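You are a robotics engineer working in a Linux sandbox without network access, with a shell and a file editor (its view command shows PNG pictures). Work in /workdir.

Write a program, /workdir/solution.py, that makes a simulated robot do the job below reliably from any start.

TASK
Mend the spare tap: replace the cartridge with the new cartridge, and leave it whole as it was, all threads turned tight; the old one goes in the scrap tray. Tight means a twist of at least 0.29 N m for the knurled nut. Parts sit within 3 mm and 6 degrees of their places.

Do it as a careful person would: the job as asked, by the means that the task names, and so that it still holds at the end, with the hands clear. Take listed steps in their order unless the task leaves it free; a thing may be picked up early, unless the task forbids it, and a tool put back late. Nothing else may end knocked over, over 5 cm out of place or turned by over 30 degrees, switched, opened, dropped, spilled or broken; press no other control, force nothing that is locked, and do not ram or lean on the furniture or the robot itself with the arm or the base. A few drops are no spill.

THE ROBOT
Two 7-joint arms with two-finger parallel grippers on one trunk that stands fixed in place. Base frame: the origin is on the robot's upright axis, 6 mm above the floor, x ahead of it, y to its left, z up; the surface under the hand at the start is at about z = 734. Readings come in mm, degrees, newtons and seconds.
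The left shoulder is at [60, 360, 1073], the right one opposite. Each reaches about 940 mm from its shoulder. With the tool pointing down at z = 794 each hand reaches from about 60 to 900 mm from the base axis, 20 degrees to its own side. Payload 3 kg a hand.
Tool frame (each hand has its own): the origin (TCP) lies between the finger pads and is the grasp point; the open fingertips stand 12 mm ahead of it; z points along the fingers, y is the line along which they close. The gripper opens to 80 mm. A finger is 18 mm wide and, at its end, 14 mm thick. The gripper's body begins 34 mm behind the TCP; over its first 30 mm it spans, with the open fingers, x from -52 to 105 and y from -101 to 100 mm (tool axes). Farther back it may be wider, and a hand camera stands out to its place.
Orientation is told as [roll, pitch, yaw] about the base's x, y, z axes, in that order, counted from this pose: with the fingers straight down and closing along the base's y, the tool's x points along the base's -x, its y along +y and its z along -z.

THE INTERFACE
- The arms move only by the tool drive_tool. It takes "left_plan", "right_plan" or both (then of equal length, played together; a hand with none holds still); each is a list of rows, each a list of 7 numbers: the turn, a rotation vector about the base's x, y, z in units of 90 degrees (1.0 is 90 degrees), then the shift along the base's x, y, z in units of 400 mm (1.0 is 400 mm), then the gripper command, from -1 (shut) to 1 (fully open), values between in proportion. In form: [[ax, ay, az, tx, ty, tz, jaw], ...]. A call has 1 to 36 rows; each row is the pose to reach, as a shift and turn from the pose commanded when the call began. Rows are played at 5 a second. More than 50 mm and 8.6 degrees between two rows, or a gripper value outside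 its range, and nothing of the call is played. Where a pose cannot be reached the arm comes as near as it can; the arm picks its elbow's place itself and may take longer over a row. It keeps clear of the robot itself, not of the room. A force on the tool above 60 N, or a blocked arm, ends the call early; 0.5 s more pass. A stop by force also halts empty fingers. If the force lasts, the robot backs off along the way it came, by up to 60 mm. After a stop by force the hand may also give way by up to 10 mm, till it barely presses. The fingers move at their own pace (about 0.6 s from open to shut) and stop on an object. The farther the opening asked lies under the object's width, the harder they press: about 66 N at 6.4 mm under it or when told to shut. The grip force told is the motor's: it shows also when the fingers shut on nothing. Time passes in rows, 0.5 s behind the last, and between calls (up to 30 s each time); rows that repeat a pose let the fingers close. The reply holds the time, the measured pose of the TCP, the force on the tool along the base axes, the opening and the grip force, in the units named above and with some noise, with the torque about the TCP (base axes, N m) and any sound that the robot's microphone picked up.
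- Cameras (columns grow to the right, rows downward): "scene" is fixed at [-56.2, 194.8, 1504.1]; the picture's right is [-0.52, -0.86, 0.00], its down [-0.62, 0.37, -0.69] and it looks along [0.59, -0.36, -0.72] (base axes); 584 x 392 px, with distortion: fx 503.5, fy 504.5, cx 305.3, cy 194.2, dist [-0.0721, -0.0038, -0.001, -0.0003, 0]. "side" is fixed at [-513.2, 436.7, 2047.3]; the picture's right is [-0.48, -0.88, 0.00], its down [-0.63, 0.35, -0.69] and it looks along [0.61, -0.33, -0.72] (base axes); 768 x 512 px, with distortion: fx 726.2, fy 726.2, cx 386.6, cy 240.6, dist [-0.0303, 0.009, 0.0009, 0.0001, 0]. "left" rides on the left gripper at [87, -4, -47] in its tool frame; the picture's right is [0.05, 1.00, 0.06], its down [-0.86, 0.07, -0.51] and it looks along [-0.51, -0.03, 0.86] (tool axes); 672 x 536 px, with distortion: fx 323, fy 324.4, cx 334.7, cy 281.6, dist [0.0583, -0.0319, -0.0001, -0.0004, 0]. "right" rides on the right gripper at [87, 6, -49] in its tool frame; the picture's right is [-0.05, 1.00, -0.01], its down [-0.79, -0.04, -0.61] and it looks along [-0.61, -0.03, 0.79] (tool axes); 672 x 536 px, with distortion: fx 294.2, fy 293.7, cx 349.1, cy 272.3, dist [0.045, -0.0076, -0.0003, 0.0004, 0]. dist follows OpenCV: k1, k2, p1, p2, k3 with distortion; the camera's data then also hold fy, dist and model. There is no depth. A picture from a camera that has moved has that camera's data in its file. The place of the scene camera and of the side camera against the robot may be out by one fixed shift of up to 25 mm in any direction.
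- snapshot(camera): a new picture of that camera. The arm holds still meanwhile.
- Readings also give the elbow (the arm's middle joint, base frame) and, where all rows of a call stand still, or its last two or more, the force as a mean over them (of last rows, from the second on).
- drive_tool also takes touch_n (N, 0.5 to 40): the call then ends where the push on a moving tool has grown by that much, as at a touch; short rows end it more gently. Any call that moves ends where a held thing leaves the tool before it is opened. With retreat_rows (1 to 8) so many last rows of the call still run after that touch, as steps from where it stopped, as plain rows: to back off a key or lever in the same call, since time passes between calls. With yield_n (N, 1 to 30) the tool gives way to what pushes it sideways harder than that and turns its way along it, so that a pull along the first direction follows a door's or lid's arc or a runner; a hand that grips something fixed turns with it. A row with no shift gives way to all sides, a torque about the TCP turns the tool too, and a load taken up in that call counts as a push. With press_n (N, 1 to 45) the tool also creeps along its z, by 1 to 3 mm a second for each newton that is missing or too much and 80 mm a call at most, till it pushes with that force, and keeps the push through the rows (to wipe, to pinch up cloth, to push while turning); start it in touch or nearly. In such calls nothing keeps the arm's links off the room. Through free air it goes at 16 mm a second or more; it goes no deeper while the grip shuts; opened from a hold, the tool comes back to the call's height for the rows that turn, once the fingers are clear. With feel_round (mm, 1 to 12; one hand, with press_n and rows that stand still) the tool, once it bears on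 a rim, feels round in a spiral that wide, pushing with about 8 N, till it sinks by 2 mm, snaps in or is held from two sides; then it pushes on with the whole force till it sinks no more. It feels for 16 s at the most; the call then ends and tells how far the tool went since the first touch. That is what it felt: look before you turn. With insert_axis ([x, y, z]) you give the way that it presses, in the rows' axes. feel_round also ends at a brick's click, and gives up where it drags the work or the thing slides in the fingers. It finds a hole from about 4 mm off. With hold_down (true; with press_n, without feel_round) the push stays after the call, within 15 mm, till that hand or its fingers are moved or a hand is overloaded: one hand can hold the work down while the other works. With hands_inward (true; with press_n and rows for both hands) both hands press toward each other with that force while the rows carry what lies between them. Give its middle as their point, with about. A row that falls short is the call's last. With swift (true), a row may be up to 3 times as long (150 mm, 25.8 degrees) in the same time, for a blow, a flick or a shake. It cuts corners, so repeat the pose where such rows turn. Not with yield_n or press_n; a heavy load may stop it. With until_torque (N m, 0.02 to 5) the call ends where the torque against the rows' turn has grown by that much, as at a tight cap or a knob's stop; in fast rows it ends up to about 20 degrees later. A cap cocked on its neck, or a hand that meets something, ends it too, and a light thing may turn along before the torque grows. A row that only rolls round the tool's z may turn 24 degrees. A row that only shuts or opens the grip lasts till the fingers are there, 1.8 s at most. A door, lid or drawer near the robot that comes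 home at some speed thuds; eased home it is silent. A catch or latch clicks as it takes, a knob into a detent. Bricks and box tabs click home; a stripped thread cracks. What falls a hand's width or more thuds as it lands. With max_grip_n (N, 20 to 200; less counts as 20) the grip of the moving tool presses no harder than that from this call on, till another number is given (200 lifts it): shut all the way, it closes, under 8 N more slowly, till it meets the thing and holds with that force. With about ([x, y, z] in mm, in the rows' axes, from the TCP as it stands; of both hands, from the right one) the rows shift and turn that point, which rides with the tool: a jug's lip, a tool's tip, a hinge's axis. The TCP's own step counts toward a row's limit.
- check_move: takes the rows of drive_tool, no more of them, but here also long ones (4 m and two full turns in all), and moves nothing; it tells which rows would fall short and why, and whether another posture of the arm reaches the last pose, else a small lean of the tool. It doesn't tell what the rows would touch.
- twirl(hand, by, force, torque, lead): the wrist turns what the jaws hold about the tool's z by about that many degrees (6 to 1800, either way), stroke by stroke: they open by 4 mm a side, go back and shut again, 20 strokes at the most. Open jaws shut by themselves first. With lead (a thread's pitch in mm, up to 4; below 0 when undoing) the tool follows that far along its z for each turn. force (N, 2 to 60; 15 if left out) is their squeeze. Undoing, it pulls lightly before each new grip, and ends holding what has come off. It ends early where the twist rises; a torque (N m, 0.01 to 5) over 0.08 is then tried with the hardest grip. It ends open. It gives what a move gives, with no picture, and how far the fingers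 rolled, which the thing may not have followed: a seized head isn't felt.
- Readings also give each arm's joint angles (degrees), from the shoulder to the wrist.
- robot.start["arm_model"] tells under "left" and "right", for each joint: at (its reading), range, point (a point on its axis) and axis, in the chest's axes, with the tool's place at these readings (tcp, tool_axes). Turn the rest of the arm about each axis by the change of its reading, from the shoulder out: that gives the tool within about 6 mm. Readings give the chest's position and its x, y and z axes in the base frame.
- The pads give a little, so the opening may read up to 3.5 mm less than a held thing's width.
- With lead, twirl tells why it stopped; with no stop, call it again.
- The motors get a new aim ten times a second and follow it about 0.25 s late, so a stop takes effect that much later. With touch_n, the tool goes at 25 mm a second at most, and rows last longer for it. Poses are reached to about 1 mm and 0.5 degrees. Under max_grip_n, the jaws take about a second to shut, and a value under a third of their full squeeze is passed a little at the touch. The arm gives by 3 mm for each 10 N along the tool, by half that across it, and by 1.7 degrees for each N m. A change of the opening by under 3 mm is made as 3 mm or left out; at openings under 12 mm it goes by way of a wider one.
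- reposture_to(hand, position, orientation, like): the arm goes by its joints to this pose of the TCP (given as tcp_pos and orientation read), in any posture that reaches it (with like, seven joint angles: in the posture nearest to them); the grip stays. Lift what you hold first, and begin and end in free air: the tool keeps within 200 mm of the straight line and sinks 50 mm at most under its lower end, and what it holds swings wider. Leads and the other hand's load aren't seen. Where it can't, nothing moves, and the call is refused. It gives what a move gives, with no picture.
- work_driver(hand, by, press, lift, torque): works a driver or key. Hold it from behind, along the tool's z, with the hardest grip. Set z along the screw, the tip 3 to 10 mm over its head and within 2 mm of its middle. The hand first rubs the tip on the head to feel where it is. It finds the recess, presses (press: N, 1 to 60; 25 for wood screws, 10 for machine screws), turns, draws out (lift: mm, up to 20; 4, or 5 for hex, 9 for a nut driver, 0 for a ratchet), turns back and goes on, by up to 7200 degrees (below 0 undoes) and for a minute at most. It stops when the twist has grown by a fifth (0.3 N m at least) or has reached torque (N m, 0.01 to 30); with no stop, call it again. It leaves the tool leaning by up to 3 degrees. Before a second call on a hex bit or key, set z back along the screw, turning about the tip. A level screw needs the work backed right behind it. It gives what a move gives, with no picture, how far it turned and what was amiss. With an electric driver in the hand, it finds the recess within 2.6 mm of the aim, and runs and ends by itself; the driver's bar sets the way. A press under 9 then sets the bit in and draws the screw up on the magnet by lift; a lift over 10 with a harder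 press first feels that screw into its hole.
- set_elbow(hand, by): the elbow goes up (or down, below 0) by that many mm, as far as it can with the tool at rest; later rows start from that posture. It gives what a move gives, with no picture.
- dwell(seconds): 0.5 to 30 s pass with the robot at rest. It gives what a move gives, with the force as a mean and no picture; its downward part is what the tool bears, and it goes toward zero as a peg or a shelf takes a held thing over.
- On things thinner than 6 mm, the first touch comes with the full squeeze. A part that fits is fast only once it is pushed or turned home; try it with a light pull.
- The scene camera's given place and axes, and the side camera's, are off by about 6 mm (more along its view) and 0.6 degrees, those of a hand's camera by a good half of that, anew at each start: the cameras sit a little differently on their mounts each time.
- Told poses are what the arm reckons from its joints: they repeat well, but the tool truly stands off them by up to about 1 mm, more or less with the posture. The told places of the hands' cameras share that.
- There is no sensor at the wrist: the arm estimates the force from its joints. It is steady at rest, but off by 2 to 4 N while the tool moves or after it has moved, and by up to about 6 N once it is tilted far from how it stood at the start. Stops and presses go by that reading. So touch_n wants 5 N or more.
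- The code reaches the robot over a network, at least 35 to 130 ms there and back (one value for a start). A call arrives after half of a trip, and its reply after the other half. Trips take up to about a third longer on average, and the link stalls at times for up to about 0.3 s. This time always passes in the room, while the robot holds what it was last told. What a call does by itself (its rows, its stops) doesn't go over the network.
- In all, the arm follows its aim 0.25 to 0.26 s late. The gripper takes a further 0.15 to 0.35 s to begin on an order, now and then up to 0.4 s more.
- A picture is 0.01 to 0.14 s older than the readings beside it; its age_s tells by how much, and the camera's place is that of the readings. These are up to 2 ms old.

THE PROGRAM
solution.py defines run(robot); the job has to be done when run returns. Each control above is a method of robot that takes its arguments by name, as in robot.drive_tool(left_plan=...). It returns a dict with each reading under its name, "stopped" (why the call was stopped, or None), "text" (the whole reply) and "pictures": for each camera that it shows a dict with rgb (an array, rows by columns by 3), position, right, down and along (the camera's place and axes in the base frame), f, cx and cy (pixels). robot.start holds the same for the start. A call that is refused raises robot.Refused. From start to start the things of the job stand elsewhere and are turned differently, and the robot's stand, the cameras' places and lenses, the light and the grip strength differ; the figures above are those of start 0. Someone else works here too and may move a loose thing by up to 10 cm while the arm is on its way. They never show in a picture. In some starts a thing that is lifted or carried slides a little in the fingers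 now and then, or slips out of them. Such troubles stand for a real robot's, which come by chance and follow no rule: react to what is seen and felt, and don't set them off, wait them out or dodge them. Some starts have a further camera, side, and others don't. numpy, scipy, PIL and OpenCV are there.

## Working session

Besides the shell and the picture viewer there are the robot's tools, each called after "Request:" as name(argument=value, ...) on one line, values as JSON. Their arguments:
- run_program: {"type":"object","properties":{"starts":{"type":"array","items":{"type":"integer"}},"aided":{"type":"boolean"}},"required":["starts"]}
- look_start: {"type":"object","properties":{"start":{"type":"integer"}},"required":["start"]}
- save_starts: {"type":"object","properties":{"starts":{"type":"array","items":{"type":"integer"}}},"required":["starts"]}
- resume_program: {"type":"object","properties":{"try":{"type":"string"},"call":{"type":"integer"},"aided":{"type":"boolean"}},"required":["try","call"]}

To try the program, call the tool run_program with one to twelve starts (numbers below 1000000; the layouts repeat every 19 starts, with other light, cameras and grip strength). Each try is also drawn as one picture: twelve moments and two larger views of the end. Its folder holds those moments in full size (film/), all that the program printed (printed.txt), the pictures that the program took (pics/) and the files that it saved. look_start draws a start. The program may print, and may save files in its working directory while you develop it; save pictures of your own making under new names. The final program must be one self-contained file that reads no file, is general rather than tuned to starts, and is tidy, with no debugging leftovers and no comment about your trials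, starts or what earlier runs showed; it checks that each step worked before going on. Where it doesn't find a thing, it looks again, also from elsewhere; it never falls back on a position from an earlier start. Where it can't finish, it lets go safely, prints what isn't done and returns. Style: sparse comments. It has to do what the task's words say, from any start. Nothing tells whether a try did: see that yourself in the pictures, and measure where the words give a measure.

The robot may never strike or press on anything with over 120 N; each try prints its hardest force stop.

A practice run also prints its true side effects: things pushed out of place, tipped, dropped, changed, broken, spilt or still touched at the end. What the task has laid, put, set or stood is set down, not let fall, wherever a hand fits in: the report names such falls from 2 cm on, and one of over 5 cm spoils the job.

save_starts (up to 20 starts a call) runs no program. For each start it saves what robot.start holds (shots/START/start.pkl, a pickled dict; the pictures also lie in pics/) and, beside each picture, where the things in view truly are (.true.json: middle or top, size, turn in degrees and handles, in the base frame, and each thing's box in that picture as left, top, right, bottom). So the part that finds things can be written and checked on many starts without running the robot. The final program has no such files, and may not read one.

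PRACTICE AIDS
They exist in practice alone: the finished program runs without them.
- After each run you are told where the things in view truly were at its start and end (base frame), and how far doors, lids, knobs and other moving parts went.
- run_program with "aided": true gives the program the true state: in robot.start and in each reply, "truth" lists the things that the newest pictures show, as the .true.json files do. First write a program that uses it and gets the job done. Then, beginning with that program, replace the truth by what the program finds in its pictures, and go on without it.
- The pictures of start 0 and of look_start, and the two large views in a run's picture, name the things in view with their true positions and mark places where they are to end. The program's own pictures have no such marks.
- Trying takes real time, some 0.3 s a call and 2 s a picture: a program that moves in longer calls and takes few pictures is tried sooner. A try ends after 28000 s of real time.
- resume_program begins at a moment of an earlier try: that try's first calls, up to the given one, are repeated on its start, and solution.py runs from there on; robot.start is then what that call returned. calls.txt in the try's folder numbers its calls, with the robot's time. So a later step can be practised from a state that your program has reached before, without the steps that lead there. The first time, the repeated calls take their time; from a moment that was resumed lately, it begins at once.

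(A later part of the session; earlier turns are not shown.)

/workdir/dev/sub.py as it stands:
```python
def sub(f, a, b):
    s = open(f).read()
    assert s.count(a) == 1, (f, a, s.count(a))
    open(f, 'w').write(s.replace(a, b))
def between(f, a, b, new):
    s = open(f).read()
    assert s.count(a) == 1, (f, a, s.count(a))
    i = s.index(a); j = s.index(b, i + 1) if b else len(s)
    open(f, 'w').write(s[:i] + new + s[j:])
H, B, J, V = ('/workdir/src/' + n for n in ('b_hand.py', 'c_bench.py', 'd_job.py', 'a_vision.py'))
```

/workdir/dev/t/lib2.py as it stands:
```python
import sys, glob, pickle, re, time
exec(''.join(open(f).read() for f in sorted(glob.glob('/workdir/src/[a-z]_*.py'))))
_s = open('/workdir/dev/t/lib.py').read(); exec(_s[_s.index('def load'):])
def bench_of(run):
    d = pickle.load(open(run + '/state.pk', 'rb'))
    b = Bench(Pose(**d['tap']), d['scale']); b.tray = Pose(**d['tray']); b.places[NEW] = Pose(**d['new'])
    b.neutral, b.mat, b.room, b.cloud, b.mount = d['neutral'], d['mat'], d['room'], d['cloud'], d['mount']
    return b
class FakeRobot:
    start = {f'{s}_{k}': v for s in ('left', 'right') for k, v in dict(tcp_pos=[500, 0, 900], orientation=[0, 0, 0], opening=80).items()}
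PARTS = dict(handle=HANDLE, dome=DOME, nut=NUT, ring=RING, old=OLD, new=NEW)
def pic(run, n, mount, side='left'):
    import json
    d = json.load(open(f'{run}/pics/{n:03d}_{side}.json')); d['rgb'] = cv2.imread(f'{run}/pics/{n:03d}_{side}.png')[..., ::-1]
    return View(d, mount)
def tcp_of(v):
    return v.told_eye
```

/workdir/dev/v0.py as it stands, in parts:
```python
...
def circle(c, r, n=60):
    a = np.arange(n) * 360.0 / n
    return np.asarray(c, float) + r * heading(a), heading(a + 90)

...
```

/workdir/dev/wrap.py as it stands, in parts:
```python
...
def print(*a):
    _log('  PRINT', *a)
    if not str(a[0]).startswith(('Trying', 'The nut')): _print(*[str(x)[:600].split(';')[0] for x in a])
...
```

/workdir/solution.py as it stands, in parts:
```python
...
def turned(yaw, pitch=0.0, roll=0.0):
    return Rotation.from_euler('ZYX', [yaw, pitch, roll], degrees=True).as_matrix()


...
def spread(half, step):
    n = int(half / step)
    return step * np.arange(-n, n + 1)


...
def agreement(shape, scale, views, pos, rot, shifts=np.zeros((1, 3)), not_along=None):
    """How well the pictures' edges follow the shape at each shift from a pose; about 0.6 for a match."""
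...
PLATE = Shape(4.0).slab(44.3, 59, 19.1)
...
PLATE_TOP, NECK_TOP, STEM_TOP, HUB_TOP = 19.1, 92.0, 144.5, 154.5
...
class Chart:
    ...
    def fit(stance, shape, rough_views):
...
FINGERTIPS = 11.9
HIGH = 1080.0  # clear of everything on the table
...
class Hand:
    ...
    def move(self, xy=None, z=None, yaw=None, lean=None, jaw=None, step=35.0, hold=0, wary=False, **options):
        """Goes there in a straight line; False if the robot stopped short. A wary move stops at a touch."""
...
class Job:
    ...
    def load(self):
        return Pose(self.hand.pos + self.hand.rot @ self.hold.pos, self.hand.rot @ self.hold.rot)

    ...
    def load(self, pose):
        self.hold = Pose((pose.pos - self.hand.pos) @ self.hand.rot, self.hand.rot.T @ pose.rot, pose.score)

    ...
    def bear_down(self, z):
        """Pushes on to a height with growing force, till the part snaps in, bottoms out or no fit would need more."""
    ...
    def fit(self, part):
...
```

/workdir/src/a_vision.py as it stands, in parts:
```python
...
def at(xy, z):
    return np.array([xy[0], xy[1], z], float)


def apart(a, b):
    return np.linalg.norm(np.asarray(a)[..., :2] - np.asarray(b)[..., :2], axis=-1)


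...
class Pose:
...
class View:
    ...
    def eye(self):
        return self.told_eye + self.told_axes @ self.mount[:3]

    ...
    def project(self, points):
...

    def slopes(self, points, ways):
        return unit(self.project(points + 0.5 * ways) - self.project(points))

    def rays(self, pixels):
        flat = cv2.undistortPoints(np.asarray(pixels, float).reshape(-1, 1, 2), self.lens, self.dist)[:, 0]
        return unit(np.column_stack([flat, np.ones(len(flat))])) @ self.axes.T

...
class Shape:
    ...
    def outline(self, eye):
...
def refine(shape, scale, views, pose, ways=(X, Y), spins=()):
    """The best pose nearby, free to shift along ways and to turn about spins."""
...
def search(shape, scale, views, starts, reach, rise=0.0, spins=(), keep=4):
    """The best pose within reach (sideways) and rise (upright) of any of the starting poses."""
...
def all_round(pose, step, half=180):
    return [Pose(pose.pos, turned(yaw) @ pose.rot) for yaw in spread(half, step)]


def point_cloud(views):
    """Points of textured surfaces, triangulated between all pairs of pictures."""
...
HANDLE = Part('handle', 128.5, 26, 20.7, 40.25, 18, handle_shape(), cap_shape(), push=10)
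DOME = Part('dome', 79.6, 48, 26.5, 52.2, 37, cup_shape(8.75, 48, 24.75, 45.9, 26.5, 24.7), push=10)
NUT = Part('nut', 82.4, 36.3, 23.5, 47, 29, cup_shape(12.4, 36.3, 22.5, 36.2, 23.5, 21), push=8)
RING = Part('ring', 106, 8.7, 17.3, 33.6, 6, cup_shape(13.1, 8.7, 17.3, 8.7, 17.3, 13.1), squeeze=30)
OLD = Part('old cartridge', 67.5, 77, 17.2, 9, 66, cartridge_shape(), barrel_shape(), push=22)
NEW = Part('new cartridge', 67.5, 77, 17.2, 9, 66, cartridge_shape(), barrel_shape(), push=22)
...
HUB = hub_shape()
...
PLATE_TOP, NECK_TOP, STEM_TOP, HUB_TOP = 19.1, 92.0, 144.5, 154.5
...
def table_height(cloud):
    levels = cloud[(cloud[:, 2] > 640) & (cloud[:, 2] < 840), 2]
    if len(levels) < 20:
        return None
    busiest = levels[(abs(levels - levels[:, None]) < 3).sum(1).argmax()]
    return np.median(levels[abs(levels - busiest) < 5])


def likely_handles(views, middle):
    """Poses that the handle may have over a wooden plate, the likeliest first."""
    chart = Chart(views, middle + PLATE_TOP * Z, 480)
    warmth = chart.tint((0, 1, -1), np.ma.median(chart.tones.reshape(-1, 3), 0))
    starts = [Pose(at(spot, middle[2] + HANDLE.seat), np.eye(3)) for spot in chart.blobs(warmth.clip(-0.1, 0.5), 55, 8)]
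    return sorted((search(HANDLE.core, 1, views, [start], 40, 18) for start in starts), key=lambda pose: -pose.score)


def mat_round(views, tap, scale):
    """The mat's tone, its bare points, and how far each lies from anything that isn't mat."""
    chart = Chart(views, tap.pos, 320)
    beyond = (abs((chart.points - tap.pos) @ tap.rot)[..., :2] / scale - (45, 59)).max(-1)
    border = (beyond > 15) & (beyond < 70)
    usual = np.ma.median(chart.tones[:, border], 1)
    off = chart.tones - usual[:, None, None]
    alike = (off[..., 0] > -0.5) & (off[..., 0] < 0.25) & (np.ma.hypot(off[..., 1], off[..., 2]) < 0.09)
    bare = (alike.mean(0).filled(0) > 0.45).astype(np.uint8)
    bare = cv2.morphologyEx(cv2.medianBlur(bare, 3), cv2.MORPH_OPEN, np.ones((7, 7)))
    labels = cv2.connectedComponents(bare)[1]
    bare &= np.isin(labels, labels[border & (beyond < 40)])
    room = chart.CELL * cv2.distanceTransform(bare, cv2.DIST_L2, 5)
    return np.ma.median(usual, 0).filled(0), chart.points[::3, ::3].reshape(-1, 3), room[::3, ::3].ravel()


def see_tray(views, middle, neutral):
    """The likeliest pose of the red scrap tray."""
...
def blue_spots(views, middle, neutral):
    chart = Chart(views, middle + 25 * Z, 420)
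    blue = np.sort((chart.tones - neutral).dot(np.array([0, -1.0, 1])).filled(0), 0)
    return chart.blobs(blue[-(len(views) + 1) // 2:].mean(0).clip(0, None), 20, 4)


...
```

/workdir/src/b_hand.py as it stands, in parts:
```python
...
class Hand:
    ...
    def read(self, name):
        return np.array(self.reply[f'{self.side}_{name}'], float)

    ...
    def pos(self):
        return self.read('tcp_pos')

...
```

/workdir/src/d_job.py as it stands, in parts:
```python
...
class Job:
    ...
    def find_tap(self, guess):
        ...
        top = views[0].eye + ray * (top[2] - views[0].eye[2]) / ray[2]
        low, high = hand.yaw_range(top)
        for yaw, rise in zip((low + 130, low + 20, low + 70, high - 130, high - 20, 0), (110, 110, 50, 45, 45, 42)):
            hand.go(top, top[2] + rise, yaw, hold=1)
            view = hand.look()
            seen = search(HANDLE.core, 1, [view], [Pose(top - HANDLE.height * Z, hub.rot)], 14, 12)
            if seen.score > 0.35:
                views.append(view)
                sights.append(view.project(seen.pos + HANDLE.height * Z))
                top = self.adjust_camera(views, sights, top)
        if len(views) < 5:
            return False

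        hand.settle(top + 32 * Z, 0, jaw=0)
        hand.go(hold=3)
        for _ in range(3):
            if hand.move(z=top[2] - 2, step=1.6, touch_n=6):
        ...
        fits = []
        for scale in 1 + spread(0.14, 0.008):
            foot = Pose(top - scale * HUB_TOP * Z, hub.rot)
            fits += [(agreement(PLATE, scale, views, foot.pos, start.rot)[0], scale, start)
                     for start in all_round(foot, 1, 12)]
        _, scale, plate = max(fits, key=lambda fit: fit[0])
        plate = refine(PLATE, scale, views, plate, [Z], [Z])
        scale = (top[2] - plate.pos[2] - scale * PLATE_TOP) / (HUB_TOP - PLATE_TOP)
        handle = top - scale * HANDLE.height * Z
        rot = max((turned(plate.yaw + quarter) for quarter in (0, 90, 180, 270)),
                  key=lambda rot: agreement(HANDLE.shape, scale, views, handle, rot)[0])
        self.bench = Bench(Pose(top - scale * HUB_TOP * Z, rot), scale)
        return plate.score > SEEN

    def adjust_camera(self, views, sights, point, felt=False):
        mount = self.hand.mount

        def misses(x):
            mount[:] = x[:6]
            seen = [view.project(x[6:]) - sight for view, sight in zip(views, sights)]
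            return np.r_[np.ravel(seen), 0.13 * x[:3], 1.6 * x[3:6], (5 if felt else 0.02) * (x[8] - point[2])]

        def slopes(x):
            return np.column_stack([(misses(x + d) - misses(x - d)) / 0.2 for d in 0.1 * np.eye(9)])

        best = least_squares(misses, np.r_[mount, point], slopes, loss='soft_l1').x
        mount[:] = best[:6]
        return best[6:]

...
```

```bash
cd /workdir && cat > dev/t/dome55.py <<'E'
exec(open('/workdir/dev/t/lib2.py').read())
def calib(run, dome, handle_z):
    ns = sorted(int(f.split('/')[-1][:3]) for f in glob.glob(run + '/pics/*_left.png'))
    job = Job(FakeRobot); m = job.hand.mount
    scale = (handle_z - dome[2]) / 41.0
    top = np.array(dome, float) + (HUB_TOP - DOME.seat - 24) * scale * Z
    views, sights = [], []
    for n in ns[5:12]:
        v = pic(run, n, m)
        s = search(HANDLE.core, 1, [v], [Pose(top - HANDLE.height * Z, np.eye(3))], 14, 12)
        if s.score > .35: views.append(v); sights.append(v.project(s.pos + HANDLE.height * Z))
    top = job.adjust_camera(views, sights, top, felt=True)
    return m, top, scale, ns
if __name__ == '__main__':
    run = 'runs/055_start2055'
    m, top, scale, ns = calib(run, (516, -79, 833), 874)
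    print(m.round(2), top.round(1), scale)
    ims = []
    for scale in (0.98, 0.99, 1.0, 1.01):
      foot = top - scale * HUB_TOP * Z
      for group in ((75, 79, 84), (150,), (478, 482, 486), (495,)):
        views = []; out = []
        for n in group:
            views.append(pic(run, n, m))
            start = Pose(foot + (DOME.seat * scale + 10) * Z, np.eye(3))
            p = search(DOME.shape, scale, views, [start], 0, 14); r = refine(DOME.shape, scale, views, p)
            f = search(DOME.shape, scale, views, [start], 4, 14)
            out.append(f'{n}: {p.score:.2f}/{r.score:.2f} dz {p.pos[2]-start.pos[2]+10:.1f} free {f.score:.2f} {(f.pos-start.pos+10*Z).round(1)}')
            if scale == 1.0:
                v = views[-1]; im = cv2.resize(v.rgb[..., ::-1], None, fx=2, fy=2, interpolation=cv2.INTER_CUBIC)
                pts = v.project(p.pos + scale * DOME.shape.outline((v.eye - p.pos) / scale)[0])
                for q in pts: cv2.circle(im, tuple((2 * q + .5).round().astype(int).tolist()), 1, (0, 255, 0), -1)
                c = (2 * pts.mean(0)).astype(int); ims.append(im[c[1]-170:c[1]+170, c[0]-170:c[0]+170])
        print(scale, ' | '.join(out))
    cv2.imwrite('my/x.png', np.vstack([np.hstack(ims[:4]), np.hstack(ims[4:])]))
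E
python3 dev/t/dome55.py
```

```text
[-0.18 -1.77 -0.01  0.02 -0.02 -0.01] [516.3 -79.1 883.9] 1.0
0.98 75: 0.20/0.25 dz -0.3 free 0.42 [-2.7  0.1  2.1] | 79: 0.19/0.24 dz -1.2 free 0.28 [-1.1  0.6  0.2] | 84: 0.19/0.23 dz -1.2 free 0.26 [-0.9  0.2 -0.3]
0.98 150: 0.23/0.25 dz -1.1 free 0.44 [-2.4  0.   2.5]
0.98 478: 0.21/0.25 dz -1.1 free 0.43 [-2.4 -0.   2. ] | 482: 0.19/0.24 dz -1.0 free 0.27 [-1.   0.4  0.2] | 486: 0.18/0.22 dz -1.3 free 0.26 [-1.   0.2 -0.1]
0.98 495: 0.23/0.25 dz -0.6 free 0.44 [-2.3  0.1  2.6]
0.99 75: 0.27/0.30 dz -0.3 free 0.42 [-1.8  0.1  1.5] | 79: 0.26/0.28 dz -0.6 free 0.32 [-0.6  0.4  0.3] | 84: 0.26/0.29 dz -0.4 free 0.30 [-0.6  0.1 -0.1]
0.99 150: 0.31/0.34 dz -0.2 free 0.44 [-1.5  0.1  1.6]
0.99 478: 0.30/0.32 dz -0.2 free 0.43 [-1.5 -0.   1.4] | 482: 0.27/0.31 dz 0.0 free 0.32 [-0.6  0.1  0.4] | 486: 0.26/0.29 dz -0.1 free 0.30 [-0.6  0.   0.1]
0.99 495: 0.33/0.36 dz 0.1 free 0.44 [-1.3  0.1  1.7]
1.0 75: 0.36/0.39 dz 0.0 free 0.42 [-0.8  0.1  0.8] | 79: 0.36/0.38 dz 0.0 free 0.39 [-0.2  0.2  0.3] | 84: 0.36/0.37 dz 0.0 free 0.37 [-0.1  0.1  0.2]
1.0 150: 0.42/0.43 dz 0.2 free 0.44 [-0.6  0.1  0.8]
1.0 478: 0.40/0.41 dz 0.1 free 0.43 [-0.5 -0.   0.7] | 482: 0.37/0.37 dz 0.3 free 0.38 [-0.2  0.1  0.5] | 486: 0.35/0.36 dz 0.2 free 0.36 [-0.2 -0.   0.3]
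1.0 495: 0.41/0.43 dz 0.5 free 0.44 [-0.4  0.1  0.9]
1.01 75: 0.40/0.42 dz 0.3 free 0.42 [0.1 0.1 0.1] | 79: 0.40/0.41 dz 0.3 free 0.41 [0.  0.1 0.3] | 84: 0.41/0.41 dz 0.3 free 0.41 [0.  0.1 0.2]
1.01 150: 0.42/0.43 dz 0.4 free 0.44 [0.4 0.1 0. ]
1.01 478: 0.41/0.41 dz 0.5 free 0.43 [0.4 0.  0.1] | 482: 0.38/0.39 dz 0.6 free 0.39 [ 0.2 -0.1  0.5] | 486: 0.37/0.38 dz 0.5 free 0.38 [ 0.  -0.   0.4]
1.01 495: 0.40/0.42 dz 0.6 free 0.44 [0.5 0.2 0.1]
```

View /workdir/my/x.png

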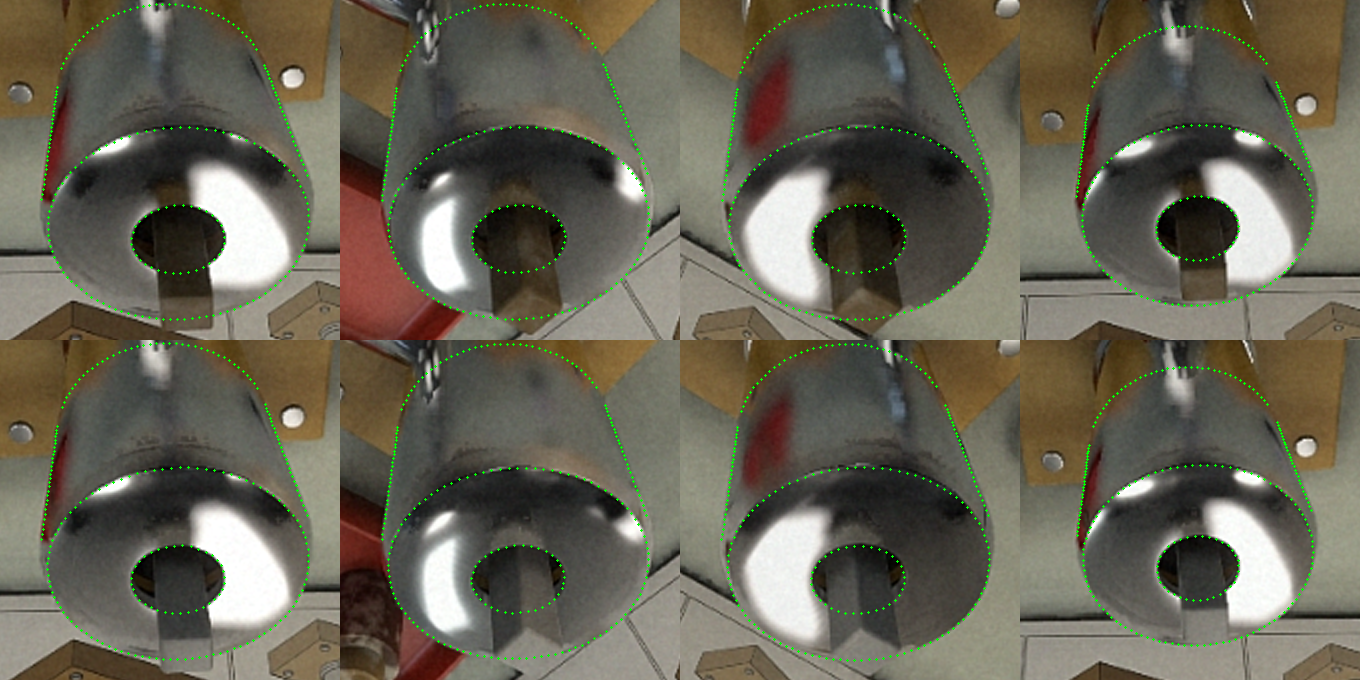

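```bash
cd /workdir && cat > dev/t/scale_all.py <<'E'
exec(open('/workdir/dev/t/lib2.py').read())
import json, os
from multiprocessing import Pool
cv2.setNumThreads(1)
def calib(run):
    ns = sorted(int(f.split('/')[-1][:3]) for f in glob.glob(run + '/pics/*_left.png'))
    job = Job(FakeRobot); m = job.hand.mount
    sweep = [pic(run, n, m) for n in ns[1:5]]
    table = table_height(point_cloud(sweep))
    ahead = np.mean([view.eye for view in sweep], 0) + 200 * X
    guess = likely_handles(sweep, at(ahead, table))[0].pos
    top = guess + HANDLE.height * Z
    views = [pic(run, ns[5], m)]; used = [ns[5]]
    hub = search(HANDLE.core, 1, views, all_round(Pose(guess, np.eye(3)), 30, 60), 20, 14, [Z])
    sights = [views[0].project(hub.pos + HANDLE.height * Z)]
    ray = views[0].rays(sights[0])[0]
    top = views[0].eye + ray * (top[2] - views[0].eye[2]) / ray[2]
    for n in ns[6:12]:
        v = pic(run, n, m)
        s = search(HANDLE.core, 1, [v], [Pose(top - HANDLE.height * Z, hub.rot)], 14, 12)
        if s.score > .35:
            views.append(v); used.append(n); sights.append(v.project(s.pos + HANDLE.height * Z))
            top = job.adjust_camera(views, sights, top)
    return dict(run=run, mount=m.copy(), top=top, rot=hub.rot, used=used, ns=ns, table=table)
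def one(run):
    try: return calib(run)
    except Exception as e: return dict(run=run, error=repr(e))
if __name__ == '__main__':
    runs = sorted(sum((glob.glob(f'runs/{k}_*') for k in ('032', '035', '036', '044', '055')), []))
    with Pool(2) as p: R = p.map(one, runs)
    pickle.dump(R, open('/tmp/calib.pk', 'wb'))
    for r in R[-12:]: print(r['run'], r.get('error') or (r['ns'][:14], r['used'], r['top'].round(1), round(r['table'], 1)))
E
OMP_NUM_THREADS=1 OPENBLAS_NUM_THREADS=1 timeout 560 python3 dev/t/scale_all.py; head -32 runs/055_start2055/calls.txt | tr '\n' ';'
```

```text
runs/055_start2046 ([0, 5, 7, 9, 11, 14, 16, 19, 21, 24, 26, 29, 40, 43], [14, 16, 19, 21, 24, 26, 29], array([461.4,  53.5, 884.7]), np.float64(739.5))
runs/055_start2047 ([0, 4, 7, 9, 11, 14, 16, 19, 21, 24, 26, 29, 43, 45], [14, 16, 19, 21, 24, 26, 29], array([487.8, -24.9, 876.9]), np.float64(738.5))
runs/055_start2048 ([0, 4, 7, 9, 11, 14, 16, 19, 21, 24, 26, 29, 43, 45], [14, 16, 19, 21, 24, 26, 29], array([467.8,  34.6, 886.9]), np.float64(739.8))
runs/055_start2049 ([0, 3, 6, 8, 10, 13, 15, 18, 20, 23, 25, 28, 39, 42], [13, 15, 18, 20, 23, 25, 28], array([454.2, 109.6, 904.5]), np.float64(754.4))
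runs/055_start2050 ([0, 3, 6, 8, 10, 13, 16, 18, 21, 23, 26, 28, 42, 45], [13, 16, 18, 21, 23, 26, 28], array([575.4, -38.8, 899.8]), np.float64(737.8))
runs/055_start2051 ([0, 3, 6, 8, 10, 13, 15, 18, 20, 22, 25, 27, 30, 32], [13], array([ 648.7, -142.5,  919.1]), np.float64(779.9))
runs/055_start2052 ([0, 5, 7, 9, 11, 14, 16, 19, 21, 24, 26, 29, 40, 43], [14, 16, 19, 21, 24, 26, 29], array([447.7, -40.5, 892.4]), np.float64(738.9))
runs/055_start2053 ([0, 4, 7, 9, 11, 14, 16, 19, 21, 24, 26, 29, 40, 43], [14, 16, 19, 21, 24, 26, 29], array([600.6,   0.9, 886.1]), np.float64(732.8))
runs/055_start2054 ([0, 4, 6, 8, 10, 13, 15, 18, 20, 23, 25, 28, 39, 42], [13, 15, 18, 20, 23, 25, 28], array([506.2,  62.2, 890.1]), np.float64(732.4))
runs/055_start2055 ([0, 3, 6, 8, 10, 13, 15, 18, 20, 23, 25, 28, 39, 42], [13, 15, 18, 20, 23, 25, 28], array([516.3, -79.1, 884.6]), np.float64(735.3))
runs/055_start2056 ([0, 5, 7, 9, 11, 15, 17, 20, 22, 25, 27, 30, 41, 44], [15, 17, 20, 22, 25, 27, 30], array([483.9,  19.6, 887.9]), np.float64(739.3))
runs/055_start2057 ([0, 3, 6, 8, 10, 13, 15, 18, 21, 23, 26, 28, 40, 42], [13, 15, 18, 21, 23, 26, 28], array([419.5,  48.3, 885.9]), np.float64(732.9))
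1 2.0 s drive_tool;2 3.7 s drive_tool;3 3.8 s snapshot;4 5.1 s drive_tool;5 5.1 s snapshot;6 6.5 s drive_tool;7 6.5 s snapshot;8 8.0 s drive_tool;9 8.1 s snapshot;10 19.8 s drive_tool;11 19.8 s snapshot;12 24.6 s drive_tool;13 24.7 s snapshot;14 28.5 s drive_tool;15 28.5 s snapshot;16 31.0 s drive_tool;17 31.1 s snapshot;18 34.7 s drive_tool;19 34.7 s snapshot;20 38.8 s drive_tool;21 38.8 s snapshot;22 41.2 s drive_tool;23 41.3 s snapshot;24 43.5 s drive_tool;25 44.9 s drive_tool;26 48.5 s drive_tool;27 49.3 s drive_tool;28 50.8 s drive_tool;29 53.9 s drive_tool;30 54.7 s drive_tool;31 56.2 s drive_tool;32 56.3 s snapshot;
```

```bash
cd /workdir && cmp solution.py dev/old/final4.py && echo same; cat > dev/t/scale_cmp.py <<'E'
exec(open('/workdir/dev/t/lib2.py').read())
from multiprocessing import Pool
cv2.setNumThreads(1)
def one(r):
    if r.get('error') or len(r['used']) < 5: return None
    run, ns, m = r['run'], r['ns'], r['mount']
    z = lambda n: pic(run, n, m).told_eye[2]
    off = z(ns[3]) - HIGH
    level0 = np.mean([z(n) for n in ns[12:16]]) - off - 300
    scale_run = (z(ns[16]) - off - 24 - level0) / 166.5
    views = [pic(run, n, m) for n in r['used']]
    job = Job(FakeRobot); job.hand.mount = m
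    sights = [v.project(search(HANDLE.core, 1, [v], [Pose(r['top'] - 26 * Z, r['rot'])], 14, 12).pos + 26 * Z) for v in views]
    top = job.adjust_camera(views, sights, at(r['top'], level0 + scale_run * HUB_TOP), felt=True)
    fits = []
    for scale in 1 + spread(0.14, 0.008):
        foot = Pose(top - scale * HUB_TOP * Z, r['rot'])
        fits += [(agreement(PLATE, scale, views, foot.pos, start.rot)[0], scale, start) for start in all_round(foot, 1, 12)]
    _, s0, plate = max(fits, key=lambda fit: fit[0])
    plate = refine(PLATE, s0, views, plate, [Z], [Z])
    s1 = (top[2] - plate.pos[2] - s0 * PLATE_TOP) / (HUB_TOP - PLATE_TOP)
    ss = s1 + spread(0.06, 0.002)
    rot = max((turned(plate.yaw + q) for q in (0, 90, 180, 270)), key=lambda rot: agreement(HANDLE.shape, s1, views, top - s1 * 26 * Z, rot)[0])
    hs = np.array([agreement(HANDLE.shape, s, views, top - s * 26 * Z, rot)[0] for s in ss])
    ps = np.array([agreement(PLATE, s, views, top - s * HUB_TOP * Z, rot)[0] for s in ss])
    r.update(top=top, rot=rot, mount=m, s1=s1, ss=ss, hs=hs, ps=ps, scale_run=scale_run, level0=level0, pscore=plate.score)
    return r
if __name__ == '__main__':
    with Pool(2) as p: R = [r for r in p.map(one, pickle.load(open('/tmp/calib.pk', 'rb'))) if r]
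    pickle.dump(R, open('/tmp/calib2.pk', 'wb'))
    for r in R: print(r['run'][-4:], f"level {r['level0']:.1f} run {r['scale_run']:.3f} plate {r['s1']:.3f} ({r['pscore']:.2f}) handle {r['ss'][r['hs'].argmax()]-r['s1']:+.3f} ({r['hs'].max():.2f})")
E
OMP_NUM_THREADS=1 OPENBLAS_NUM_THREADS=1 timeout 560 python3 dev/t/scale_cmp.py
```

```text
same
1000 level 685.3 run 1.331 plate 0.944 (0.55) handle +0.002 (0.31)
1001 level 734.9 run 0.933 plate 0.932 (0.47) handle +0.014 (0.40)
1002 level 733.5 run 0.935 plate 0.933 (0.48) handle -0.006 (0.41)
1003 level 731.5 run 0.979 plate 0.979 (0.48) handle +0.000 (0.45)
1004 level 750.0 run 0.980 plate 0.982 (0.45) handle +0.004 (0.42)
1005 level 744.8 run 1.043 plate 1.043 (0.49) handle +0.020 (0.42)
1006 level 736.0 run 0.932 plate 0.929 (0.41) handle +0.002 (0.40)
1007 level 734.6 run 0.998 plate 1.000 (0.46) handle +0.006 (0.41)
1008 level 732.9 run 0.992 plate 0.991 (0.44) handle +0.008 (0.43)
1009 level 731.2 run 1.028 plate 1.028 (0.50) handle -0.004 (0.44)
1010 level 730.2 run 0.987 plate 0.991 (0.48) handle +0.006 (0.43)
1011 level 738.6 run 0.972 plate 0.972 (0.46) handle -0.006 (0.44)
2000 level 734.1 run 0.985 plate 0.985 (0.48) handle +0.006 (0.41)
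2001 level 742.7 run 1.059 plate 1.059 (0.49) handle -0.002 (0.42)
2003 level 746.7 run 1.066 plate 1.065 (0.48) handle +0.000 (0.43)
2004 level 738.5 run 1.054 plate 1.053 (0.49) handle +0.010 (0.45)
2006 level 730.7 run 0.971 plate 0.972 (0.44) handle -0.022 (0.41)
2007 level 734.8 run 0.939 plate 0.940 (0.50) handle -0.004 (0.40)
2008 level 732.6 run 0.939 plate 0.940 (0.42) handle -0.022 (0.36)
2009 level 733.9 run 0.932 plate 0.932 (0.50) handle -0.006 (0.45)
2010 level 731.9 run 0.976 plate 0.974 (0.47) handle +0.006 (0.41)
2011 level 748.5 run 0.985 plate 0.987 (0.47) handle -0.008 (0.40)
2012 level 744.5 run 1.049 plate 1.050 (0.48) handle -0.010 (0.46)
2014 level 734.6 run 0.999 plate 0.999 (0.45) handle +0.004 (0.40)
2015 level 732.8 run 0.992 plate 0.990 (0.47) handle +0.006 (0.44)
2016 level 732.4 run 1.030 plate 1.026 (0.48) handle +0.000 (0.46)
2017 level 730.6 run 0.991 plate 0.990 (0.45) handle +0.010 (0.40)
2018 level 737.7 run 0.981 plate 0.979 (0.51) handle -0.010 (0.45)
2019 level 734.1 run 0.984 plate 0.987 (0.39) handle -0.002 (0.42)
2020 level 743.8 run 1.051 plate 1.055 (0.45) handle +0.006 (0.41)
2021 level 743.5 run 1.005 plate 1.005 (0.51) handle +0.006 (0.43)
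2022 level 745.4 run 1.072 plate 1.072 (0.52) handle -0.020 (0.46)
2023 level 737.6 run 1.055 plate 1.058 (0.46) handle +0.000 (0.43)
2034 level 732.2 run 0.987 plate 0.990 (0.41) handle +0.020 (0.41)
2035 level 733.5 run 1.020 plate 1.023 (0.46) handle +0.006 (0.43)
2036 level 730.8 run 0.989 plate 0.993 (0.45) handle -0.010 (0.41)
2037 level 738.3 run 0.971 plate 0.971 (0.44) handle -0.012 (0.44)
2038 level 734.0 run 0.987 plate 0.987 (0.49) handle -0.008 (0.43)
2039 level 744.4 run 1.052 plate 1.053 (0.48) handle +0.002 (0.40)
2040 level 742.6 run 1.011 plate 1.006 (0.45) handle +0.004 (0.43)
2041 level 748.7 run 1.056 plate 1.058 (0.46) handle +0.016 (0.41)
2042 level 737.5 run 1.054 plate 1.053 (0.40) handle +0.014 (0.41)
2043 level 731.9 run 0.973 plate 0.976 (0.51) handle -0.008 (0.43)
2044 level 731.9 run 0.965 plate 0.963 (0.44) handle +0.002 (0.44)
2045 level 735.5 run 0.937 plate 0.937 (0.51) handle +0.006 (0.43)
2046 level 734.6 run 0.939 plate 0.942 (0.44) handle +0.004 (0.41)
2047 level 735.0 run 0.927 plate 0.929 (0.45) handle +0.002 (0.42)
2048 level 732.4 run 0.979 plate 0.978 (0.39) handle +0.006 (0.38)
2049 level 750.5 run 0.982 plate 0.981 (0.46) handle +0.020 (0.41)
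2050 level 743.8 run 1.050 plate 1.049 (0.46) handle +0.006 (0.44)
2052 level 734.2 run 1.004 plate 1.003 (0.48) handle +0.002 (0.41)
2053 level 731.0 run 1.001 plate 0.999 (0.49) handle +0.000 (0.39)
2054 level 732.8 run 1.026 plate 1.024 (0.41) handle +0.006 (0.44)
2055 level 731.6 run 0.988 plate 0.984 (0.44) handle +0.020 (0.44)
2056 level 739.8 run 0.965 plate 0.965 (0.46) handle +0.006 (0.42)
2057 level 733.5 run 0.992 plate 0.994 (0.52) handle -0.008 (0.44)
```

```bash
cd /workdir && cat > dev/t/radial.py <<'E'
exec(open('/workdir/dev/t/lib2.py').read())
from multiprocessing import Pool
import json
cv2.setNumThreads(1)
def one(r):
    if abs(r['scale_run'] - r['s1']) > .02: return None
    run, ns, m, s, top, rot = r['run'], r['ns'], r['mount'], r['s1'], r['top'], r['rot']
    foot = top - s * HUB_TOP * Z
    eyes = {n: np.array(json.load(open(f'{run}/pics/{n:03d}_left.json'))['position']) for n in ns}
    over = [n for n in ns[16:50] if apart(eyes[n], eyes[ns[16]]) < 4]
    ks = 1 + spread(0.05, 0.004); out = {}
    views = [pic(run, n, m) for n in r['used']]
    for name, shape, pos in (('cap', HANDLE.core, top - 26 * s * Z), ('hub', HUB, top - 26 * s * Z), ('handle', HANDLE.shape, top - 26 * s * Z), ('plate', PLATE, foot)):
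        sc = np.array([agreement(shape, s * np.array([k, k, 1]), views, pos, rot)[0] for k in ks])
        out[name] = (ks[sc.argmax()] - 1, sc.max(), sc[len(ks) // 2], 0)
    for name, part in (('dome', DOME), ('nut', NUT), ('ring', RING), ('old', OLD)):
        want = eyes[ns[16]][2] + s * (max(part.seat + part.height + 12, STEM_TOP) - 166.5)
        start = Pose(foot + s * part.seat * Z, rot)
        cands = [n for n in over if abs(eyes[n][2] - want) < 3]
        if not cands: continue
        n = max(cands[:6], key=lambda n: search(part.shape, s, [pic(run, n, m)], [start], 3, 3).score)
        v = pic(run, n, m)
        sc = np.array([refine(part.shape, s * np.array([k, k, 1]), [v], search(part.shape, s * np.array([k, k, 1]), [v], [start], 0, 3)).score for k in ks])
        out[name] = (ks[sc.argmax()] - 1, sc.max(), sc[len(ks) // 2], n)
    return run, out
if __name__ == '__main__':
    with Pool(2) as p: R = [r for r in p.map(one, pickle.load(open('/tmp/calib2.pk', 'rb'))) if r]
    pickle.dump(R, open('/tmp/radial.pk', 'wb'))
    names = ['cap', 'hub', 'handle', 'plate', 'dome', 'nut', 'ring', 'old']
    R = [r for r in R if len(r[1]) == 8]
    A = np.array([[o[k][:3] for k in names] for _, o in R])
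    print(names, len(R)); print('mean', (100 * A[..., 0].mean(0)).round(1), 'sd', (100 * A[..., 0].std(0)).round(1))
    print(np.corrcoef(A[..., 0].T).round(2))
    print('min score now', A[..., 2].min(0).round(2), 'at best width', A[..., 1].min(0).round(2))
    for k in np.argsort(A[:, 4:, 2].min(1))[:10]: print(R[k][0][-4:], (100 * A[k, :, 0]).round(1), A[k, 4:, 2].round(2), A[k, 4:, 1].round(2))
E
OMP_NUM_THREADS=1 OPENBLAS_NUM_THREADS=1 timeout 570 python3 dev/t/radial.py
```

```text
['cap', 'hub', 'handle', 'plate', 'dome', 'nut', 'ring', 'old'] 54
mean [ 0.   0.3  0.1 -0.   0.4  0.   0.3  1.3] sd [1.  0.9 1.  0.5 1.  1.1 1.  0.9]
[[1.   0.97 0.97 0.89 0.96 0.96 0.86 0.74]
 [0.97 1.   0.98 0.89 0.95 0.97 0.86 0.71]
 [0.97 0.98 1.   0.89 0.95 0.97 0.89 0.73]
 [0.89 0.89 0.89 1.   0.86 0.9  0.76 0.63]
 [0.96 0.95 0.95 0.86 1.   0.95 0.85 0.74]
 [0.96 0.97 0.97 0.9  0.95 1.   0.87 0.72]
 [0.86 0.86 0.89 0.76 0.85 0.87 1.   0.72]
 [0.74 0.71 0.73 0.63 0.74 0.72 0.72 1.  ]]
min score now [0.43 0.3  0.29 0.32 0.31 0.33 0.33 0.31] at best width [0.54 0.39 0.36 0.39 0.4  0.55 0.34 0.32]
2042 [1.2 1.2 1.2 0.  1.6 1.2 0.8 1.2] [0.31 0.51 0.42 0.36] [0.43 0.58 0.43 0.37]
2021 [0.4 0.8 0.8 0.4 1.2 0.8 2.  1.6] [0.41 0.58 0.36 0.31] [0.49 0.61 0.46 0.32]
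2034 [1.6 2.  2.  0.4 2.  2.  2.  2.8] [0.31 0.43 0.36 0.31] [0.46 0.61 0.51 0.36]
2040 [0.  0.4 0.4 0.  0.4 0.  0.8 0.4] [0.46 0.6  0.43 0.32] [0.47 0.6  0.45 0.32]
2037 [-1.6 -1.2 -1.2 -0.8 -1.2 -1.6 -1.2 -0.8] [0.37 0.47 0.38 0.33] [0.43 0.59 0.41 0.33]
2049 [2.  2.  2.  1.2 2.4 2.4 2.4 2. ] [0.36 0.42 0.33 0.42] [0.52 0.55 0.43 0.44]
2006 [-2.4 -2.  -2.4 -1.2 -1.6 -2.8 -3.2 -0.4] [0.35 0.45 0.33 0.41] [0.44 0.62 0.45 0.41]
2008 [-2.8 -2.4 -2.4 -1.2 -2.4 -2.8 -1.2 -0.8] [0.33 0.33 0.42 0.37] [0.43 0.58 0.45 0.37]
2014 [0.4 0.8 0.4 0.  0.4 0.  0.  0.4] [0.48 0.63 0.34 0.33] [0.49 0.63 0.34 0.33]
1005 [2.  2.  2.  0.8 2.4 2.  2.4 2.8] [0.33 0.37 0.34 0.36] [0.51 0.58 0.47 0.41]
```

```bash
cd /workdir && python3 - <<'E'
exec(open('/workdir/dev/sub.py').read())
sub(V,'''    def slopes(self, points, ways):''','''    def sight(self, point):
        """The column, row and distance at which a point is seen."""
        return np.r_[self.project(point), np.linalg.norm(point - self.eye)]

    def slopes(self, points, ways):''')
sub(V,'''def mat_round(views, tap, scale):''','''def see_plate(views, top, rot):
    """The pose of the tap's plate under the top of its handle, and the scale that their distance gives."""
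    fits = [(agreement(PLATE, scale, views, start.pos, start.rot)[0], scale, start)
            for scale in 1 + spread(0.14, 0.008) for start in all_round(Pose(top - scale * HUB_TOP * Z, rot), 1, 12)]
    _, scale, plate = max(fits, key=lambda fit: fit[0])
    plate = refine(PLATE, scale, views, plate, [Z], [Z])
    return plate, (top[2] - plate.pos[2] - scale * PLATE_TOP) / (HUB_TOP - PLATE_TOP)


def mat_round(views, tap, scale):''')
sub(J,'''        sights = [views[0].project(hub.pos + HANDLE.height * Z)]
        ray = views[0].rays(sights[0])[0]
''','''        sights = [views[0].sight(hub.pos + HANDLE.height * Z)]
        ray = views[0].rays(sights[0][:2])[0]
''')
sub(J,"sights.append(view.project(seen.pos + HANDLE.height * Z))","sights.append(view.sight(seen.pos + HANDLE.height * Z))")
between(J,"        fits = []\n        for scale in 1 + spread(0.14, 0.008):","        handle = top - scale * HANDLE.height * Z",'''        _, scale = see_plate(views, top, hub.rot)
        top = self.adjust_camera(views, sights, top, felt=True, scale=scale)
        plate, scale = see_plate(views, top, hub.rot)
''')
between(J,"    def adjust_camera(self, views, sights, point, felt=False):","        def slopes(x):",'''    def adjust_camera(self, views, sights, point, felt=False, scale=None):
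        """Fits the camera's mount and a point to the sights of it; their distances count once the scale is known."""
        mount, sights = self.hand.mount, np.multiply(sights, (1, 1, scale or 1))

        def misses(x):
            mount[:] = x[:6]
            seen = ([view.sight(x[6:]) for view in views] - sights) * (1, 1, 0.3 if scale else 0)
            return np.r_[seen.ravel(), 0.13 * x[:3], 1.6 * x[3:6], (5 if felt else 0.02) * (x[8] - point[2])]

''')
E
sed -n '/def find_tap/,/def map_table/p' src/d_job.py | tail -42
cat > dev/t/recal.py <<'E'
exec(open('/workdir/dev/t/lib2.py').read())
from multiprocessing import Pool
cv2.setNumThreads(1)
RAD = dict(pickle.load(open('/tmp/radial.pk', 'rb')))
def scores(r, m, top, s):
    out = []
    for name, part in (('dome', DOME), ('nut', NUT), ('ring', RING), ('old', OLD)):
        v = pic(r['run'], RAD[r['run']][name][3], m); start = Pose(top + s * (part.seat - HUB_TOP) * Z, r['rot'])
        p = search(part.shape, s, [v], [start], 0, 3)
        out.append((refine(part.shape, s, [v], p).score, p.pos[2] - start.pos[2]))
    return out
def one(r):
    if len(RAD.get(r['run'], ())) < 8: return None
    m = r['mount'].copy(); old = scores(r, m, r['top'], r['s1'])
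    views = [pic(r['run'], n, m) for n in r['used']]
    job = Job(FakeRobot); job.hand.mount = m
    sights = [v.sight(search(HANDLE.core, 1, [v], [Pose(r['top'] - 26 * Z, r['rot'])], 14, 12).pos + 26 * Z) for v in views]
    top = job.adjust_camera(views, sights, r['top'], felt=True, scale=r['s1'])
    plate, s = see_plate(views, top, r['rot'])
    res = [v.sight(top)[2] - s * x[2] for v, x in zip(views, sights)]
    return r['run'], old, scores(r, m, top, s), s - r['s1'], plate.score - r['pscore'], m.copy(), r['mount'], res, top - r['top'], s
if __name__ == '__main__':
    with Pool(2) as p: R = [r for r in p.map(one, pickle.load(open('/tmp/calib2.pk', 'rb'))) if r]
    for k, tag in ((1, 'old'), (2, 'new')):
        A = np.array([r[k] for r in R]); print(tag, 'mean', A[..., 0].mean(0).round(3), 'min', A[..., 0].min(0).round(2), 'dz', A[..., 1].mean(0).round(2), A[..., 1].std(0).round(2))
    print('dscale', np.mean([r[3] for r in R]).round(4), np.std([r[3] for r in R]).round(4), 'plate score', np.mean([r[4] for r in R]).round(3), np.min([r[4] for r in R]).round(3))
    for k, tag in ((6, 'old'), (5, 'new')): M = np.array([r[k] for r in R]); print(tag, 'mount', M.mean(0).round(2), M.std(0).round(2))
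    print('top moved', abs(np.array([r[8] for r in R])).max(0).round(2))
    for r in sorted(R, key=lambda r: -abs(np.array(r[7])).max())[:6]: print(r[0][-4:], round(r[9], 3), np.round(r[7], 1))
E
OMP_NUM_THREADS=1 OPENBLAS_NUM_THREADS=1 timeout 570 python3 dev/t/recal.py
```

```text
                sights.append(view.sight(seen.pos + HANDLE.height * Z))
                top = self.adjust_camera(views, sights, top)
        if len(views) < 5:
            return False

        hand.settle(top + 32 * Z, 0, jaw=0)
        hand.go(hold=3)
        for _ in range(3):
            if hand.move(z=top[2] - 2, step=1.6, touch_n=6):
                raise Stuck('the handle was not where it was seen')
            if hand.pos[2] < top[2] + 22:
                break
        top = self.adjust_camera(views, sights, at(top, hand.pos[2] - FINGERTIPS), felt=True)
        hand.go(z=top[2] + 40)
        hand.go(jaw=80)

        _, scale = see_plate(views, top, hub.rot)
        top = self.adjust_camera(views, sights, top, felt=True, scale=scale)
        plate, scale = see_plate(views, top, hub.rot)
        handle = top - scale * HANDLE.height * Z
        rot = max((turned(plate.yaw + quarter) for quarter in (0, 90, 180, 270)),
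                  key=lambda rot: agreement(HANDLE.shape, scale, views, handle, rot)[0])
        self.bench = Bench(Pose(top - scale * HUB_TOP * Z, rot), scale)
        return plate.score > SEEN

    def adjust_camera(self, views, sights, point, felt=False, scale=None):
        """Fits the camera's mount and a point to the sights of it; their distances count once the scale is known."""
        mount, sights = self.hand.mount, np.multiply(sights, (1, 1, scale or 1))

        def misses(x):
            mount[:] = x[:6]
            seen = ([view.sight(x[6:]) for view in views] - sights) * (1, 1, 0.3 if scale else 0)
            return np.r_[seen.ravel(), 0.13 * x[:3], 1.6 * x[3:6], (5 if felt else 0.02) * (x[8] - point[2])]

        def slopes(x):
            return np.column_stack([(misses(x + d) - misses(x - d)) / 0.2 for d in 0.1 * np.eye(9)])

        best = least_squares(misses, np.r_[mount, point], slopes, loss='soft_l1').x
        mount[:] = best[:6]
        return best[6:]

    def map_table(self, views):
old mean [0.421 0.563 0.425 0.381] min [0.31 0.33 0.33 0.31] dz [-0.06  0.58 -0.21 -0.13] [0.23 0.6  0.47 0.45]
new mean [0.444 0.597 0.439 0.385] min [0.37 0.5  0.34 0.32] dz [-0.04  0.58 -0.18 -0.13] [0.22 0.54 0.52 0.45]
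dscale 0.0003 0.003 plate score 0.001 -0.016
old mount [ 0.26  0.48 -0.11 -0.01  0.03  0.02] [2.02 2.1  3.37 0.08 0.15 0.09]
new mount [ 0.25  0.45 -0.18 -0.02  0.03  0.02] [2.02 2.04 3.83 0.21 0.15 0.09]
top moved [0.04 0.03 0.  ]
1011 0.97 [ 1.9  0.9 -6.7 -0.8  0.3  1.   0.5]
2047 0.928 [ 1.5  0.1  6.4 -2.6  0.3 -1.   0.1]
2040 1.007 [-1.4  0.4 -4.5  0.3  0.7  1.1  0.2]
2018 0.976 [ 0.9  1.4 -4.2 -0.8  0.5  0.2  0.8]
2043 0.977 [ 0.2 -0.7 -4.  -0.6  0.2 -0.3  0.4]
1009 1.031 [ 0.5  0.3 -3.8 -1.7 -0.2 -0.7  0.2]
```

```bash
cd /workdir && cat > dev/t/recal2.py <<'E'
exec(open('/workdir/dev/t/lib2.py').read())
from multiprocessing import Pool
cv2.setNumThreads(1)
def scores(r, m, top, s):
    views = [pic(r['run'], n, m) for n in r['ns'][1:5] + r['ns'][12:16]]
    tap = Pose(top - s * HUB_TOP * Z, r['rot'])
    neutral = mat_round(views, tap, s)[0]
    starts = [Pose(at(spot, tap.pos[2]), np.eye(3)) for spot in blue_spots(views, tap.pos, neutral)]
    new = search(NEW.core, s, views, starts + [tap], 20)
    single = [refine(NEW.core, s, [v], new) for v in views]
    scatter = np.sqrt(np.mean([apart(p.pos, new.pos) ** 2 for p in single if p.score > .3] or [np.nan]))
    return agreement(PLATE, s, views, tap.pos, tap.rot)[0], see_tray(views, tap.pos, neutral).score, new.score, scatter
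def one(r):
    if abs(r['scale_run'] - r['s1']) > .02: return None
    m = r['mount'].copy(); old = scores(r, m, r['top'], r['s1'])
    views = [pic(r['run'], n, m) for n in r['used']]
    job = Job(FakeRobot); job.hand.mount = m
    sights = [v.sight(search(HANDLE.core, 1, [v], [Pose(r['top'] - 26 * Z, r['rot'])], 14, 12).pos + 26 * Z) for v in views]
    top = job.adjust_camera(views, sights, r['top'], felt=True, scale=r['s1'])
    plate, s = see_plate(views, top, r['rot'])
    if r['run'].endswith('2055'):
        for n in (75, 478):
            v = pic(r['run'], n, m); st = Pose(top + (s * (DOME.seat - HUB_TOP) + 10) * Z, r['rot'])
            print('2055 dome', n, round(s, 3), refine(DOME.shape, s, [v], search(DOME.shape, s, [v], [st], 0, 14)).score)
    return old, scores(r, m, top, s), np.linalg.norm(m[:3] - r['mount'][:3])
if __name__ == '__main__':
    with Pool(2) as p: R = [r for r in p.map(one, pickle.load(open('/tmp/calib2.pk', 'rb'))) if r]
    O, N, D = (np.array([r[k] for r in R]) for k in range(3))
    print('plate tray new scatter')
    for tag, sel in (('all', D >= 0), ('moved>1.5', D > 1.5)):
        print(tag, sel.sum(), 'old', np.nanmean(O[sel], 0).round(3), np.nanmin(O[sel], 0).round(2), 'new', np.nanmean(N[sel], 0).round(3), np.nanmin(N[sel], 0).round(2))
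E
OMP_NUM_THREADS=1 OPENBLAS_NUM_THREADS=1 timeout 570 python3 dev/t/recal2.py
```

```text
(no output)
```

```bash
cd /workdir && pkill -f recal2.py; cd /workdir && OMP_NUM_THREADS=1 OPENBLAS_NUM_THREADS=1 python3 -u dev/t/recal[2].py
```

```text
Still running in the background as job /tmp/bash_jobs.1000/21181f49d3d4 (pid 15822).
```

```bash
J=/tmp/bash_jobs.1000/21181f49d3d4; cat $J/stdout $J/stderr; cat $J/rc 2>/dev/null; ps -eo pid,etime,time,pcpu,stat,cmd | grep -i recal | grep -v grep
```

```text
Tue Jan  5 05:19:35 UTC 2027
2055 dome 75 0.99 0.4153806269168854
2055 dome 478 0.99 0.4163958430290222
plate tray new scatter
all 55 old [0.412 0.52  0.388 0.865] [0.31 0.41 0.23 0.37] new [0.419 0.523 0.39  0.865] [0.34 0.41 0.23 0.3 ]
moved>1.5 13 old [0.383 0.507 0.396 0.98 ] [0.31 0.41 0.3  0.5 ] new [0.417 0.517 0.407 0.872] [0.36 0.45 0.28 0.3 ]
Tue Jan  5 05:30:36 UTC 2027
0
```

```bash
cd /workdir && cp -r src dev/old/src13 && cat > /tmp/p.py <<'E'

def run(robot):
    s = robot.start
    print(s['stopped'], s['left_tcp_pos'], s['left_wrist_force'], s['left_opening'], [l for l in s['text'].splitlines() if 'heard' in l or 'stop' in l])
    def w(f=robot.drive_tool, **k):
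        r = f(**k); print((r['stopped'] or '')[:100], r['left_tcp_pos'], r['left_wrist_force'], [l[:80] for l in r['text'].splitlines() if 'heard' in l]); return r
    robot.drive_tool = w
    job = Job(robot); hand = job.hand; hand.jaw = 0
    top = 734.6 + 0.939 * HUB_TOP + FINGERTIPS
    hand.move(z=top + 2, step=4, hold=1, wary=True)
    job.bear_down(top - 6)
E
cat src/[a-z]_*.py /tmp/p.py > solution.py
```

```text
(no output)
```

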